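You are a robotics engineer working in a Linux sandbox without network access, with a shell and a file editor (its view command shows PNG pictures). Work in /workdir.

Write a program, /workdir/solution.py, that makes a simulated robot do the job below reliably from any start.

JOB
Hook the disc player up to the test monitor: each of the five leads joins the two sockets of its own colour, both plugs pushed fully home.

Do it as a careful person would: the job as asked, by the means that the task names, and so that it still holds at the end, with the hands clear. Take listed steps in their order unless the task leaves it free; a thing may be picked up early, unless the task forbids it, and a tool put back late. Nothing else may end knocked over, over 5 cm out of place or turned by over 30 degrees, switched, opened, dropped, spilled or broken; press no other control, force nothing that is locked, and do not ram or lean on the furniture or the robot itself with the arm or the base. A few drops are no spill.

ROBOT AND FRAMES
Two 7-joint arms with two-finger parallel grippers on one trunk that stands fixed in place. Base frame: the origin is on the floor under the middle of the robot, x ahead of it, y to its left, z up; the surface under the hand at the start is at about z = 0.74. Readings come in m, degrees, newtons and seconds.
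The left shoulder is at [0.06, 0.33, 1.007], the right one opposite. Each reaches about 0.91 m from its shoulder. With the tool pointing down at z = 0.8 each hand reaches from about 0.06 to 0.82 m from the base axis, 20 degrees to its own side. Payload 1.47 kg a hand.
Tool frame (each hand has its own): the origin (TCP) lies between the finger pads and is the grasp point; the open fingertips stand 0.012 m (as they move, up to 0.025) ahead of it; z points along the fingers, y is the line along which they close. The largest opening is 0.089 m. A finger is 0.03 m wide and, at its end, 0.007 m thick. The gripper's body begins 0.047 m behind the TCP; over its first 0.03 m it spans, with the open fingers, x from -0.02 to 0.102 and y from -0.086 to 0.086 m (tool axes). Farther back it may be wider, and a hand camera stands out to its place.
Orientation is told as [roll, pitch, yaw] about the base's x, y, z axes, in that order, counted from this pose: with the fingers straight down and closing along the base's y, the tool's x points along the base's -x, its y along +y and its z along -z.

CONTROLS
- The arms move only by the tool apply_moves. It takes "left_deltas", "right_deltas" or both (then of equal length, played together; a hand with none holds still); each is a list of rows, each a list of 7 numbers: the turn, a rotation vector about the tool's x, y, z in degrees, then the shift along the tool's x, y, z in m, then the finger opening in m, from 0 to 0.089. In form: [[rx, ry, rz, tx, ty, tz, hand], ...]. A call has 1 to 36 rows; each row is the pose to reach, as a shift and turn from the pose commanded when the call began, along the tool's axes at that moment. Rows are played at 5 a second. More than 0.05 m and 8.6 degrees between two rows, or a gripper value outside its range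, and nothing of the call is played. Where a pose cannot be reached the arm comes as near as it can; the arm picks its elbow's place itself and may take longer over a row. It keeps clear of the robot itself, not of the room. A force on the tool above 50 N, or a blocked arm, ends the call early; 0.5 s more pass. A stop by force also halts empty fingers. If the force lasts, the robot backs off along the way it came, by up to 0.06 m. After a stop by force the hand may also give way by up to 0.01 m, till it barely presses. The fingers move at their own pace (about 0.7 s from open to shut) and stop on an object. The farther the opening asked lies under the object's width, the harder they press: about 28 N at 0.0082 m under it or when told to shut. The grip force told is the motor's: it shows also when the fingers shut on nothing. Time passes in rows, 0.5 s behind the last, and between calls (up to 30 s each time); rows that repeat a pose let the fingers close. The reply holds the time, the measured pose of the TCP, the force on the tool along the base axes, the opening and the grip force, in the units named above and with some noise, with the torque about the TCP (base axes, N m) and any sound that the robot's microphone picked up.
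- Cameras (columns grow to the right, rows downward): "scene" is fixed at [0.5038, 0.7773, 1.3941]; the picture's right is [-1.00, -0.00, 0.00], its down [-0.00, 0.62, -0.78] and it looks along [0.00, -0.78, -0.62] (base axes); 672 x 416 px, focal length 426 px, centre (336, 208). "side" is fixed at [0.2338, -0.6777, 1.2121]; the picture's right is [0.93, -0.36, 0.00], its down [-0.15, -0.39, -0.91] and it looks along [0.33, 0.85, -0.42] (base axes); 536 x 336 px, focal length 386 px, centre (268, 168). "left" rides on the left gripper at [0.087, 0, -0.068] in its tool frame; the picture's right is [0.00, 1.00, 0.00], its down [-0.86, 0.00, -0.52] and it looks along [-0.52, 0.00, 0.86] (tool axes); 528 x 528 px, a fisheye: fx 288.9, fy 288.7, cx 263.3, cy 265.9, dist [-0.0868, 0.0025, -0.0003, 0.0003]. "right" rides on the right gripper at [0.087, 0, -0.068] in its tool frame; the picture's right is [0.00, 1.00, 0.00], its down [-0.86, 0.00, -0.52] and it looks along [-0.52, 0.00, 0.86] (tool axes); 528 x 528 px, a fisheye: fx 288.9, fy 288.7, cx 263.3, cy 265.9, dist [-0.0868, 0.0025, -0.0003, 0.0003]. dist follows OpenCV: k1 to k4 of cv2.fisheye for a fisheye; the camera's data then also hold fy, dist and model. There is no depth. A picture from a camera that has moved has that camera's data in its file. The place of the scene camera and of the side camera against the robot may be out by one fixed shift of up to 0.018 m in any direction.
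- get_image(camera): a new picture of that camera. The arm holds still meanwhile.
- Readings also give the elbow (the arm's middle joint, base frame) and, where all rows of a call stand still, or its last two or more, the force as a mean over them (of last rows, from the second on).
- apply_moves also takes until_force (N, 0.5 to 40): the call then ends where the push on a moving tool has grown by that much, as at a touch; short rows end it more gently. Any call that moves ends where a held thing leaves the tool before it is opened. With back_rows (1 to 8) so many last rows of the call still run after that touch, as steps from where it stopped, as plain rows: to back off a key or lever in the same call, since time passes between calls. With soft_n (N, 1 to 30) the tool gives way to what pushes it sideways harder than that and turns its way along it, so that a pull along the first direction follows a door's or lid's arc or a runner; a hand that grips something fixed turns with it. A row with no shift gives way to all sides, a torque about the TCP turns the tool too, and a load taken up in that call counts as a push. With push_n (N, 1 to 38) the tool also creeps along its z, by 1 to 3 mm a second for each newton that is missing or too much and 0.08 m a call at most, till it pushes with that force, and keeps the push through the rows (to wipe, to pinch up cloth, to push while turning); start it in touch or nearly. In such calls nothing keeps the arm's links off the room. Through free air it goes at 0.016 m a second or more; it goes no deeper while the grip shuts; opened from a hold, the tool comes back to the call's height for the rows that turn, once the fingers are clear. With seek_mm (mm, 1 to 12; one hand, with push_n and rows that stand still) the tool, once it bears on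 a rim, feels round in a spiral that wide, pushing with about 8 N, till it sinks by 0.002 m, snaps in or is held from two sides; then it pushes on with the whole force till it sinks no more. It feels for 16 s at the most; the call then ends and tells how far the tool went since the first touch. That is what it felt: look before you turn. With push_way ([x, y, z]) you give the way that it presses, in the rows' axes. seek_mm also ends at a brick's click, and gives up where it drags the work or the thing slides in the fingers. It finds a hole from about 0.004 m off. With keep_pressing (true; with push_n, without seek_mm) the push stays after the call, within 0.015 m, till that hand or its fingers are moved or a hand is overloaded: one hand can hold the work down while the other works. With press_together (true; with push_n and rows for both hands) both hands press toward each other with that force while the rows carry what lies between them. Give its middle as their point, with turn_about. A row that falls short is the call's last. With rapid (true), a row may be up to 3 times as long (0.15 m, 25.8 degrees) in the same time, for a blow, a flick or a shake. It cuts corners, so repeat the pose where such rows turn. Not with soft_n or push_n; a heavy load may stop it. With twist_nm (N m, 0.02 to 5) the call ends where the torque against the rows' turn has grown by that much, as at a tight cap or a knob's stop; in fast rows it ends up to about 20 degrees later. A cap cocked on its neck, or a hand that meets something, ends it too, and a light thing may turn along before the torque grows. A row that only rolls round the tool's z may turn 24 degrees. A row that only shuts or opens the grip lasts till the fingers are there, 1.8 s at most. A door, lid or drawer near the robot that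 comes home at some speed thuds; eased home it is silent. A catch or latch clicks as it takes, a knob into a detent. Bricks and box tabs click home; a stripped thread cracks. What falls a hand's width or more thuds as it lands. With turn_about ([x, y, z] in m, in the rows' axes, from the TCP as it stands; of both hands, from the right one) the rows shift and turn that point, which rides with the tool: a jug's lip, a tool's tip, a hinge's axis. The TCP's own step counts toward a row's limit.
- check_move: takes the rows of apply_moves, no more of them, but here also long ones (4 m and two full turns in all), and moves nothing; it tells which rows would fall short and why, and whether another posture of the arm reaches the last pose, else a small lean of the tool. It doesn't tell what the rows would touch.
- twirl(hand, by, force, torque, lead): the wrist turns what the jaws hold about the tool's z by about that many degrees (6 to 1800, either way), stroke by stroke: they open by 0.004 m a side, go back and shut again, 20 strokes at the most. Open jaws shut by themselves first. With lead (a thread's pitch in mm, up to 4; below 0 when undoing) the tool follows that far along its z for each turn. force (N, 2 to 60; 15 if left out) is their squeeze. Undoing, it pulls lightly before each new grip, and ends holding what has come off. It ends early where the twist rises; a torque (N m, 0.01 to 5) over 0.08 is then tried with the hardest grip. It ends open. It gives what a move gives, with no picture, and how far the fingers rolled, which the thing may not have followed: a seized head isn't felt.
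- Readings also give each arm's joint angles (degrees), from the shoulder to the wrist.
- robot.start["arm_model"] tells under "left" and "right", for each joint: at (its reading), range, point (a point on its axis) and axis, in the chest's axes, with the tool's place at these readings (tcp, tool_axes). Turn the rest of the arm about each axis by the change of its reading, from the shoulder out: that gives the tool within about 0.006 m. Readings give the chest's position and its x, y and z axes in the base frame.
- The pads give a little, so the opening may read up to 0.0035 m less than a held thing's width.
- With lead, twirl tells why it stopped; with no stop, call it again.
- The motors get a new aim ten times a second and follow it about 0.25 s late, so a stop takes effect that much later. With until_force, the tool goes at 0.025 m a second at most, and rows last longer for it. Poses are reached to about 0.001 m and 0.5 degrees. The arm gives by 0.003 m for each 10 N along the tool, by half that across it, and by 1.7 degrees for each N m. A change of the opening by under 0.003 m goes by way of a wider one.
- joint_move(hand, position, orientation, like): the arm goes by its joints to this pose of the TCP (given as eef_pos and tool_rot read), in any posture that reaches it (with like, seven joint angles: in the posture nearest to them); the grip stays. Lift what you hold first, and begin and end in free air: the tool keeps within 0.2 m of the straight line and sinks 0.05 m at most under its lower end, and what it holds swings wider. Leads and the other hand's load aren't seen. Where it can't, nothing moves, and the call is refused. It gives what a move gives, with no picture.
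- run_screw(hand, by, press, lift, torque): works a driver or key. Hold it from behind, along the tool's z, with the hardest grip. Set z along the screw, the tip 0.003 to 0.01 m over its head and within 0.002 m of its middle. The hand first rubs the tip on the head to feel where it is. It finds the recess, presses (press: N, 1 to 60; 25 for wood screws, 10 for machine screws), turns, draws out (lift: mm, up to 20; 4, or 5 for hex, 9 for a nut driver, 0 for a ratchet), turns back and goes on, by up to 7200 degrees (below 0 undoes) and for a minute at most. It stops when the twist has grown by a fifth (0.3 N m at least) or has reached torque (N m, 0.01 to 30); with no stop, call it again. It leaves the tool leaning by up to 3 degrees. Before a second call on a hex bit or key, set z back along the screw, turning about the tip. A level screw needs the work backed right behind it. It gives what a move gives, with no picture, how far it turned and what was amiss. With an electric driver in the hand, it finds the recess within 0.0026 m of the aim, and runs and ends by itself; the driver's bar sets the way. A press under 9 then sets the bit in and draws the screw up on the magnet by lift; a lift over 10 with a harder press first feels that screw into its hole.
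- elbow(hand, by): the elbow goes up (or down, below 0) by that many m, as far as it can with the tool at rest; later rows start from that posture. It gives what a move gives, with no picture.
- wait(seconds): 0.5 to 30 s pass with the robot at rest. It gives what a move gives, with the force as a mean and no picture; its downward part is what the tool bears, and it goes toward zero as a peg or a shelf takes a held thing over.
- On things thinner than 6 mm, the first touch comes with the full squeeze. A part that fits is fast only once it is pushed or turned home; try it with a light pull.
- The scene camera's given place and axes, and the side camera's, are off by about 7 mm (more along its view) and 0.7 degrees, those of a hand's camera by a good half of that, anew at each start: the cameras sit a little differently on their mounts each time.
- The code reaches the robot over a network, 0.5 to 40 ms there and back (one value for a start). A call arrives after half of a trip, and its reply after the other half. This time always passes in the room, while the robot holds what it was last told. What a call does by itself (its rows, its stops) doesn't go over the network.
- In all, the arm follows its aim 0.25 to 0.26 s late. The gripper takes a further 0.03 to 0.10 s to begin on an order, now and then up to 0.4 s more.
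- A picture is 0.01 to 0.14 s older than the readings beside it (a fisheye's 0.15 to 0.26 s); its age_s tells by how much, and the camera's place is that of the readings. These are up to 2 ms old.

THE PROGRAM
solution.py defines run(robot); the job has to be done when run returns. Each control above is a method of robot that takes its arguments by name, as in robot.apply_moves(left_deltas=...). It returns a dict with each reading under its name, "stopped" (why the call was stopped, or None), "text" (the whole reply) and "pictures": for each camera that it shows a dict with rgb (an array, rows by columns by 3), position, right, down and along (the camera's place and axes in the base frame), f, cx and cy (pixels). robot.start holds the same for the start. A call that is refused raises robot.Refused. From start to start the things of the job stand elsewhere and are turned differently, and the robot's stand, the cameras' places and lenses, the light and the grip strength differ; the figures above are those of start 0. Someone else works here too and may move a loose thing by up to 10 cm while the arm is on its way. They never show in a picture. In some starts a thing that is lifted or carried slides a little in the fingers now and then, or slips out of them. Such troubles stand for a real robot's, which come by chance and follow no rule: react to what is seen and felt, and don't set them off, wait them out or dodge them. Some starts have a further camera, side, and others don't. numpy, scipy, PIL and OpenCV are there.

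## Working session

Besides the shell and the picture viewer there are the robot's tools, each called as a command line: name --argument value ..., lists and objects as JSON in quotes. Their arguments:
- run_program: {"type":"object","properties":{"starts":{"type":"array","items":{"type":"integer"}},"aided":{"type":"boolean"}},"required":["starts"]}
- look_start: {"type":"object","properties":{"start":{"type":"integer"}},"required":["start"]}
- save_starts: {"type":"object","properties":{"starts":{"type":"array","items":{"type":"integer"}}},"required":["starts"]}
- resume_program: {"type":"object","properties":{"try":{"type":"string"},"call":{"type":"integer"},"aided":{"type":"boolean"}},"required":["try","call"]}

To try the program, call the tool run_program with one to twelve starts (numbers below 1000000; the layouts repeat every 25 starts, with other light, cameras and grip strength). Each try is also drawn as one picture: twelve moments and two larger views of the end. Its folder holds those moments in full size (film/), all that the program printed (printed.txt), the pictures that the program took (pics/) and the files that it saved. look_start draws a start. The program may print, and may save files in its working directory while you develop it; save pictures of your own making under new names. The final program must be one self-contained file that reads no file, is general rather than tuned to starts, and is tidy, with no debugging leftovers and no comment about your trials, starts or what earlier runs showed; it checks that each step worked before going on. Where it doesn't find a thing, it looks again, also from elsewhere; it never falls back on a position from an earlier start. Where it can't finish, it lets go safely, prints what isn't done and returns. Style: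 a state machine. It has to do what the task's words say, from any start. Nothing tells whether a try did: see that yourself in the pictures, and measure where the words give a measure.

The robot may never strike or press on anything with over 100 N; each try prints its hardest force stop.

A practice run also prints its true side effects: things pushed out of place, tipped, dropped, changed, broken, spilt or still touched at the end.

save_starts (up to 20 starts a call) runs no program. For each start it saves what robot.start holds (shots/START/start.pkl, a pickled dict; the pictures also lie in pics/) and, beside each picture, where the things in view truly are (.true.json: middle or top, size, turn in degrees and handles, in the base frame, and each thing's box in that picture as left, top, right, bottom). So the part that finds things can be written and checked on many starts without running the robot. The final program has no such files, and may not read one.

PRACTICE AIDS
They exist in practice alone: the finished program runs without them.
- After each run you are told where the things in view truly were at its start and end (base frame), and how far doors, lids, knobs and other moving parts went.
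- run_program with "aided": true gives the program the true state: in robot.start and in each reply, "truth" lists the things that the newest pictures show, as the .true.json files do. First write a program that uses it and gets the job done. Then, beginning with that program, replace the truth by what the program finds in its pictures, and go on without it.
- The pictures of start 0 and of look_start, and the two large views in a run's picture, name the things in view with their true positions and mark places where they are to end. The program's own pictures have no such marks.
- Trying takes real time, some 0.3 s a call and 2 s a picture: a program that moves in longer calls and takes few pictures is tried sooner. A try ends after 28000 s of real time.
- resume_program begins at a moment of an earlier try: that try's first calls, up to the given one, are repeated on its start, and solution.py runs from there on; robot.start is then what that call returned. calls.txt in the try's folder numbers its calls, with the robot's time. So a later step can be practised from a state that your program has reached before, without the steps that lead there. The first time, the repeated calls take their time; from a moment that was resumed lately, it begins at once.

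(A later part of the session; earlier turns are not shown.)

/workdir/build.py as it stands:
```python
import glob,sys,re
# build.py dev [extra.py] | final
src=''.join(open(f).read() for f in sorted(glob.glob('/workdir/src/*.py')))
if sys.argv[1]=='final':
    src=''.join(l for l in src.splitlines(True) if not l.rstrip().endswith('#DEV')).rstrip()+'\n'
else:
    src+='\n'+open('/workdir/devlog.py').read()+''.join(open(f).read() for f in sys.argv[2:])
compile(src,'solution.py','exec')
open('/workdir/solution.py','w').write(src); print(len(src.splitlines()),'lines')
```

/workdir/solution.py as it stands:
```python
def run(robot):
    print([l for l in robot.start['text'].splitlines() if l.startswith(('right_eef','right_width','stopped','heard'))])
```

```bash
cd /workdir && python3 build.py final && cmp solution.py final_v10.py && echo identical && awk 'length>120' solution.py | wc -l && grep -nE "#DEV|open\(|pickle|truth|[^.]log\(" solution.py; head -24 solution.py; python3 - <<'E'
import ast,re
s=open('solution.py').read(); t=ast.parse(s)
names=[n.name for n in ast.walk(t) if isinstance(n,(ast.FunctionDef,ast.ClassDef))]+[x.id for n in ast.walk(t) if isinstance(n,ast.Assign) for x in n.targets if isinstance(x,ast.Name) and x.id.isupper()]+[a.asname or a.name for n in ast.walk(t) if isinstance(n,(ast.Import,ast.ImportFrom)) for a in n.names]
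print('unused:',[n for n in set(names) if len(re.findall(r'\b'+n+r'\b',s))<2])
import solution; print(solution.run)
E
```

```text
1756 lines
identical
0
"""Hook a disc player up to a test monitor with five phono leads.

The left hand serves the left unit and the right hand the right one, one plug
at a time.  Everything is found in the pictures of the two hand cameras, which
are first calibrated on the rows of sockets.  Job is the state machine.
Lengths are in metres, angles in degrees, places in the base frame.
"""
from collections import Counter
from contextlib import suppress
from dataclasses import dataclass, field
from enum import Enum
from functools import cached_property
from itertools import chain, product

import cv2
import numpy as np
from scipy import ndimage
from scipy.optimize import least_squares, linear_sum_assignment, minimize
from scipy.spatial.transform import Rotation

HANDS = ("left", "right")
SIDE = {"left": 1, "right": -1}
OTHER = {"left": "right", "right": "left"}
COLOURS = ("red", "orange", "green", "blue", "white")
unused: []
<function run at 0x7fd3930054e0>
```

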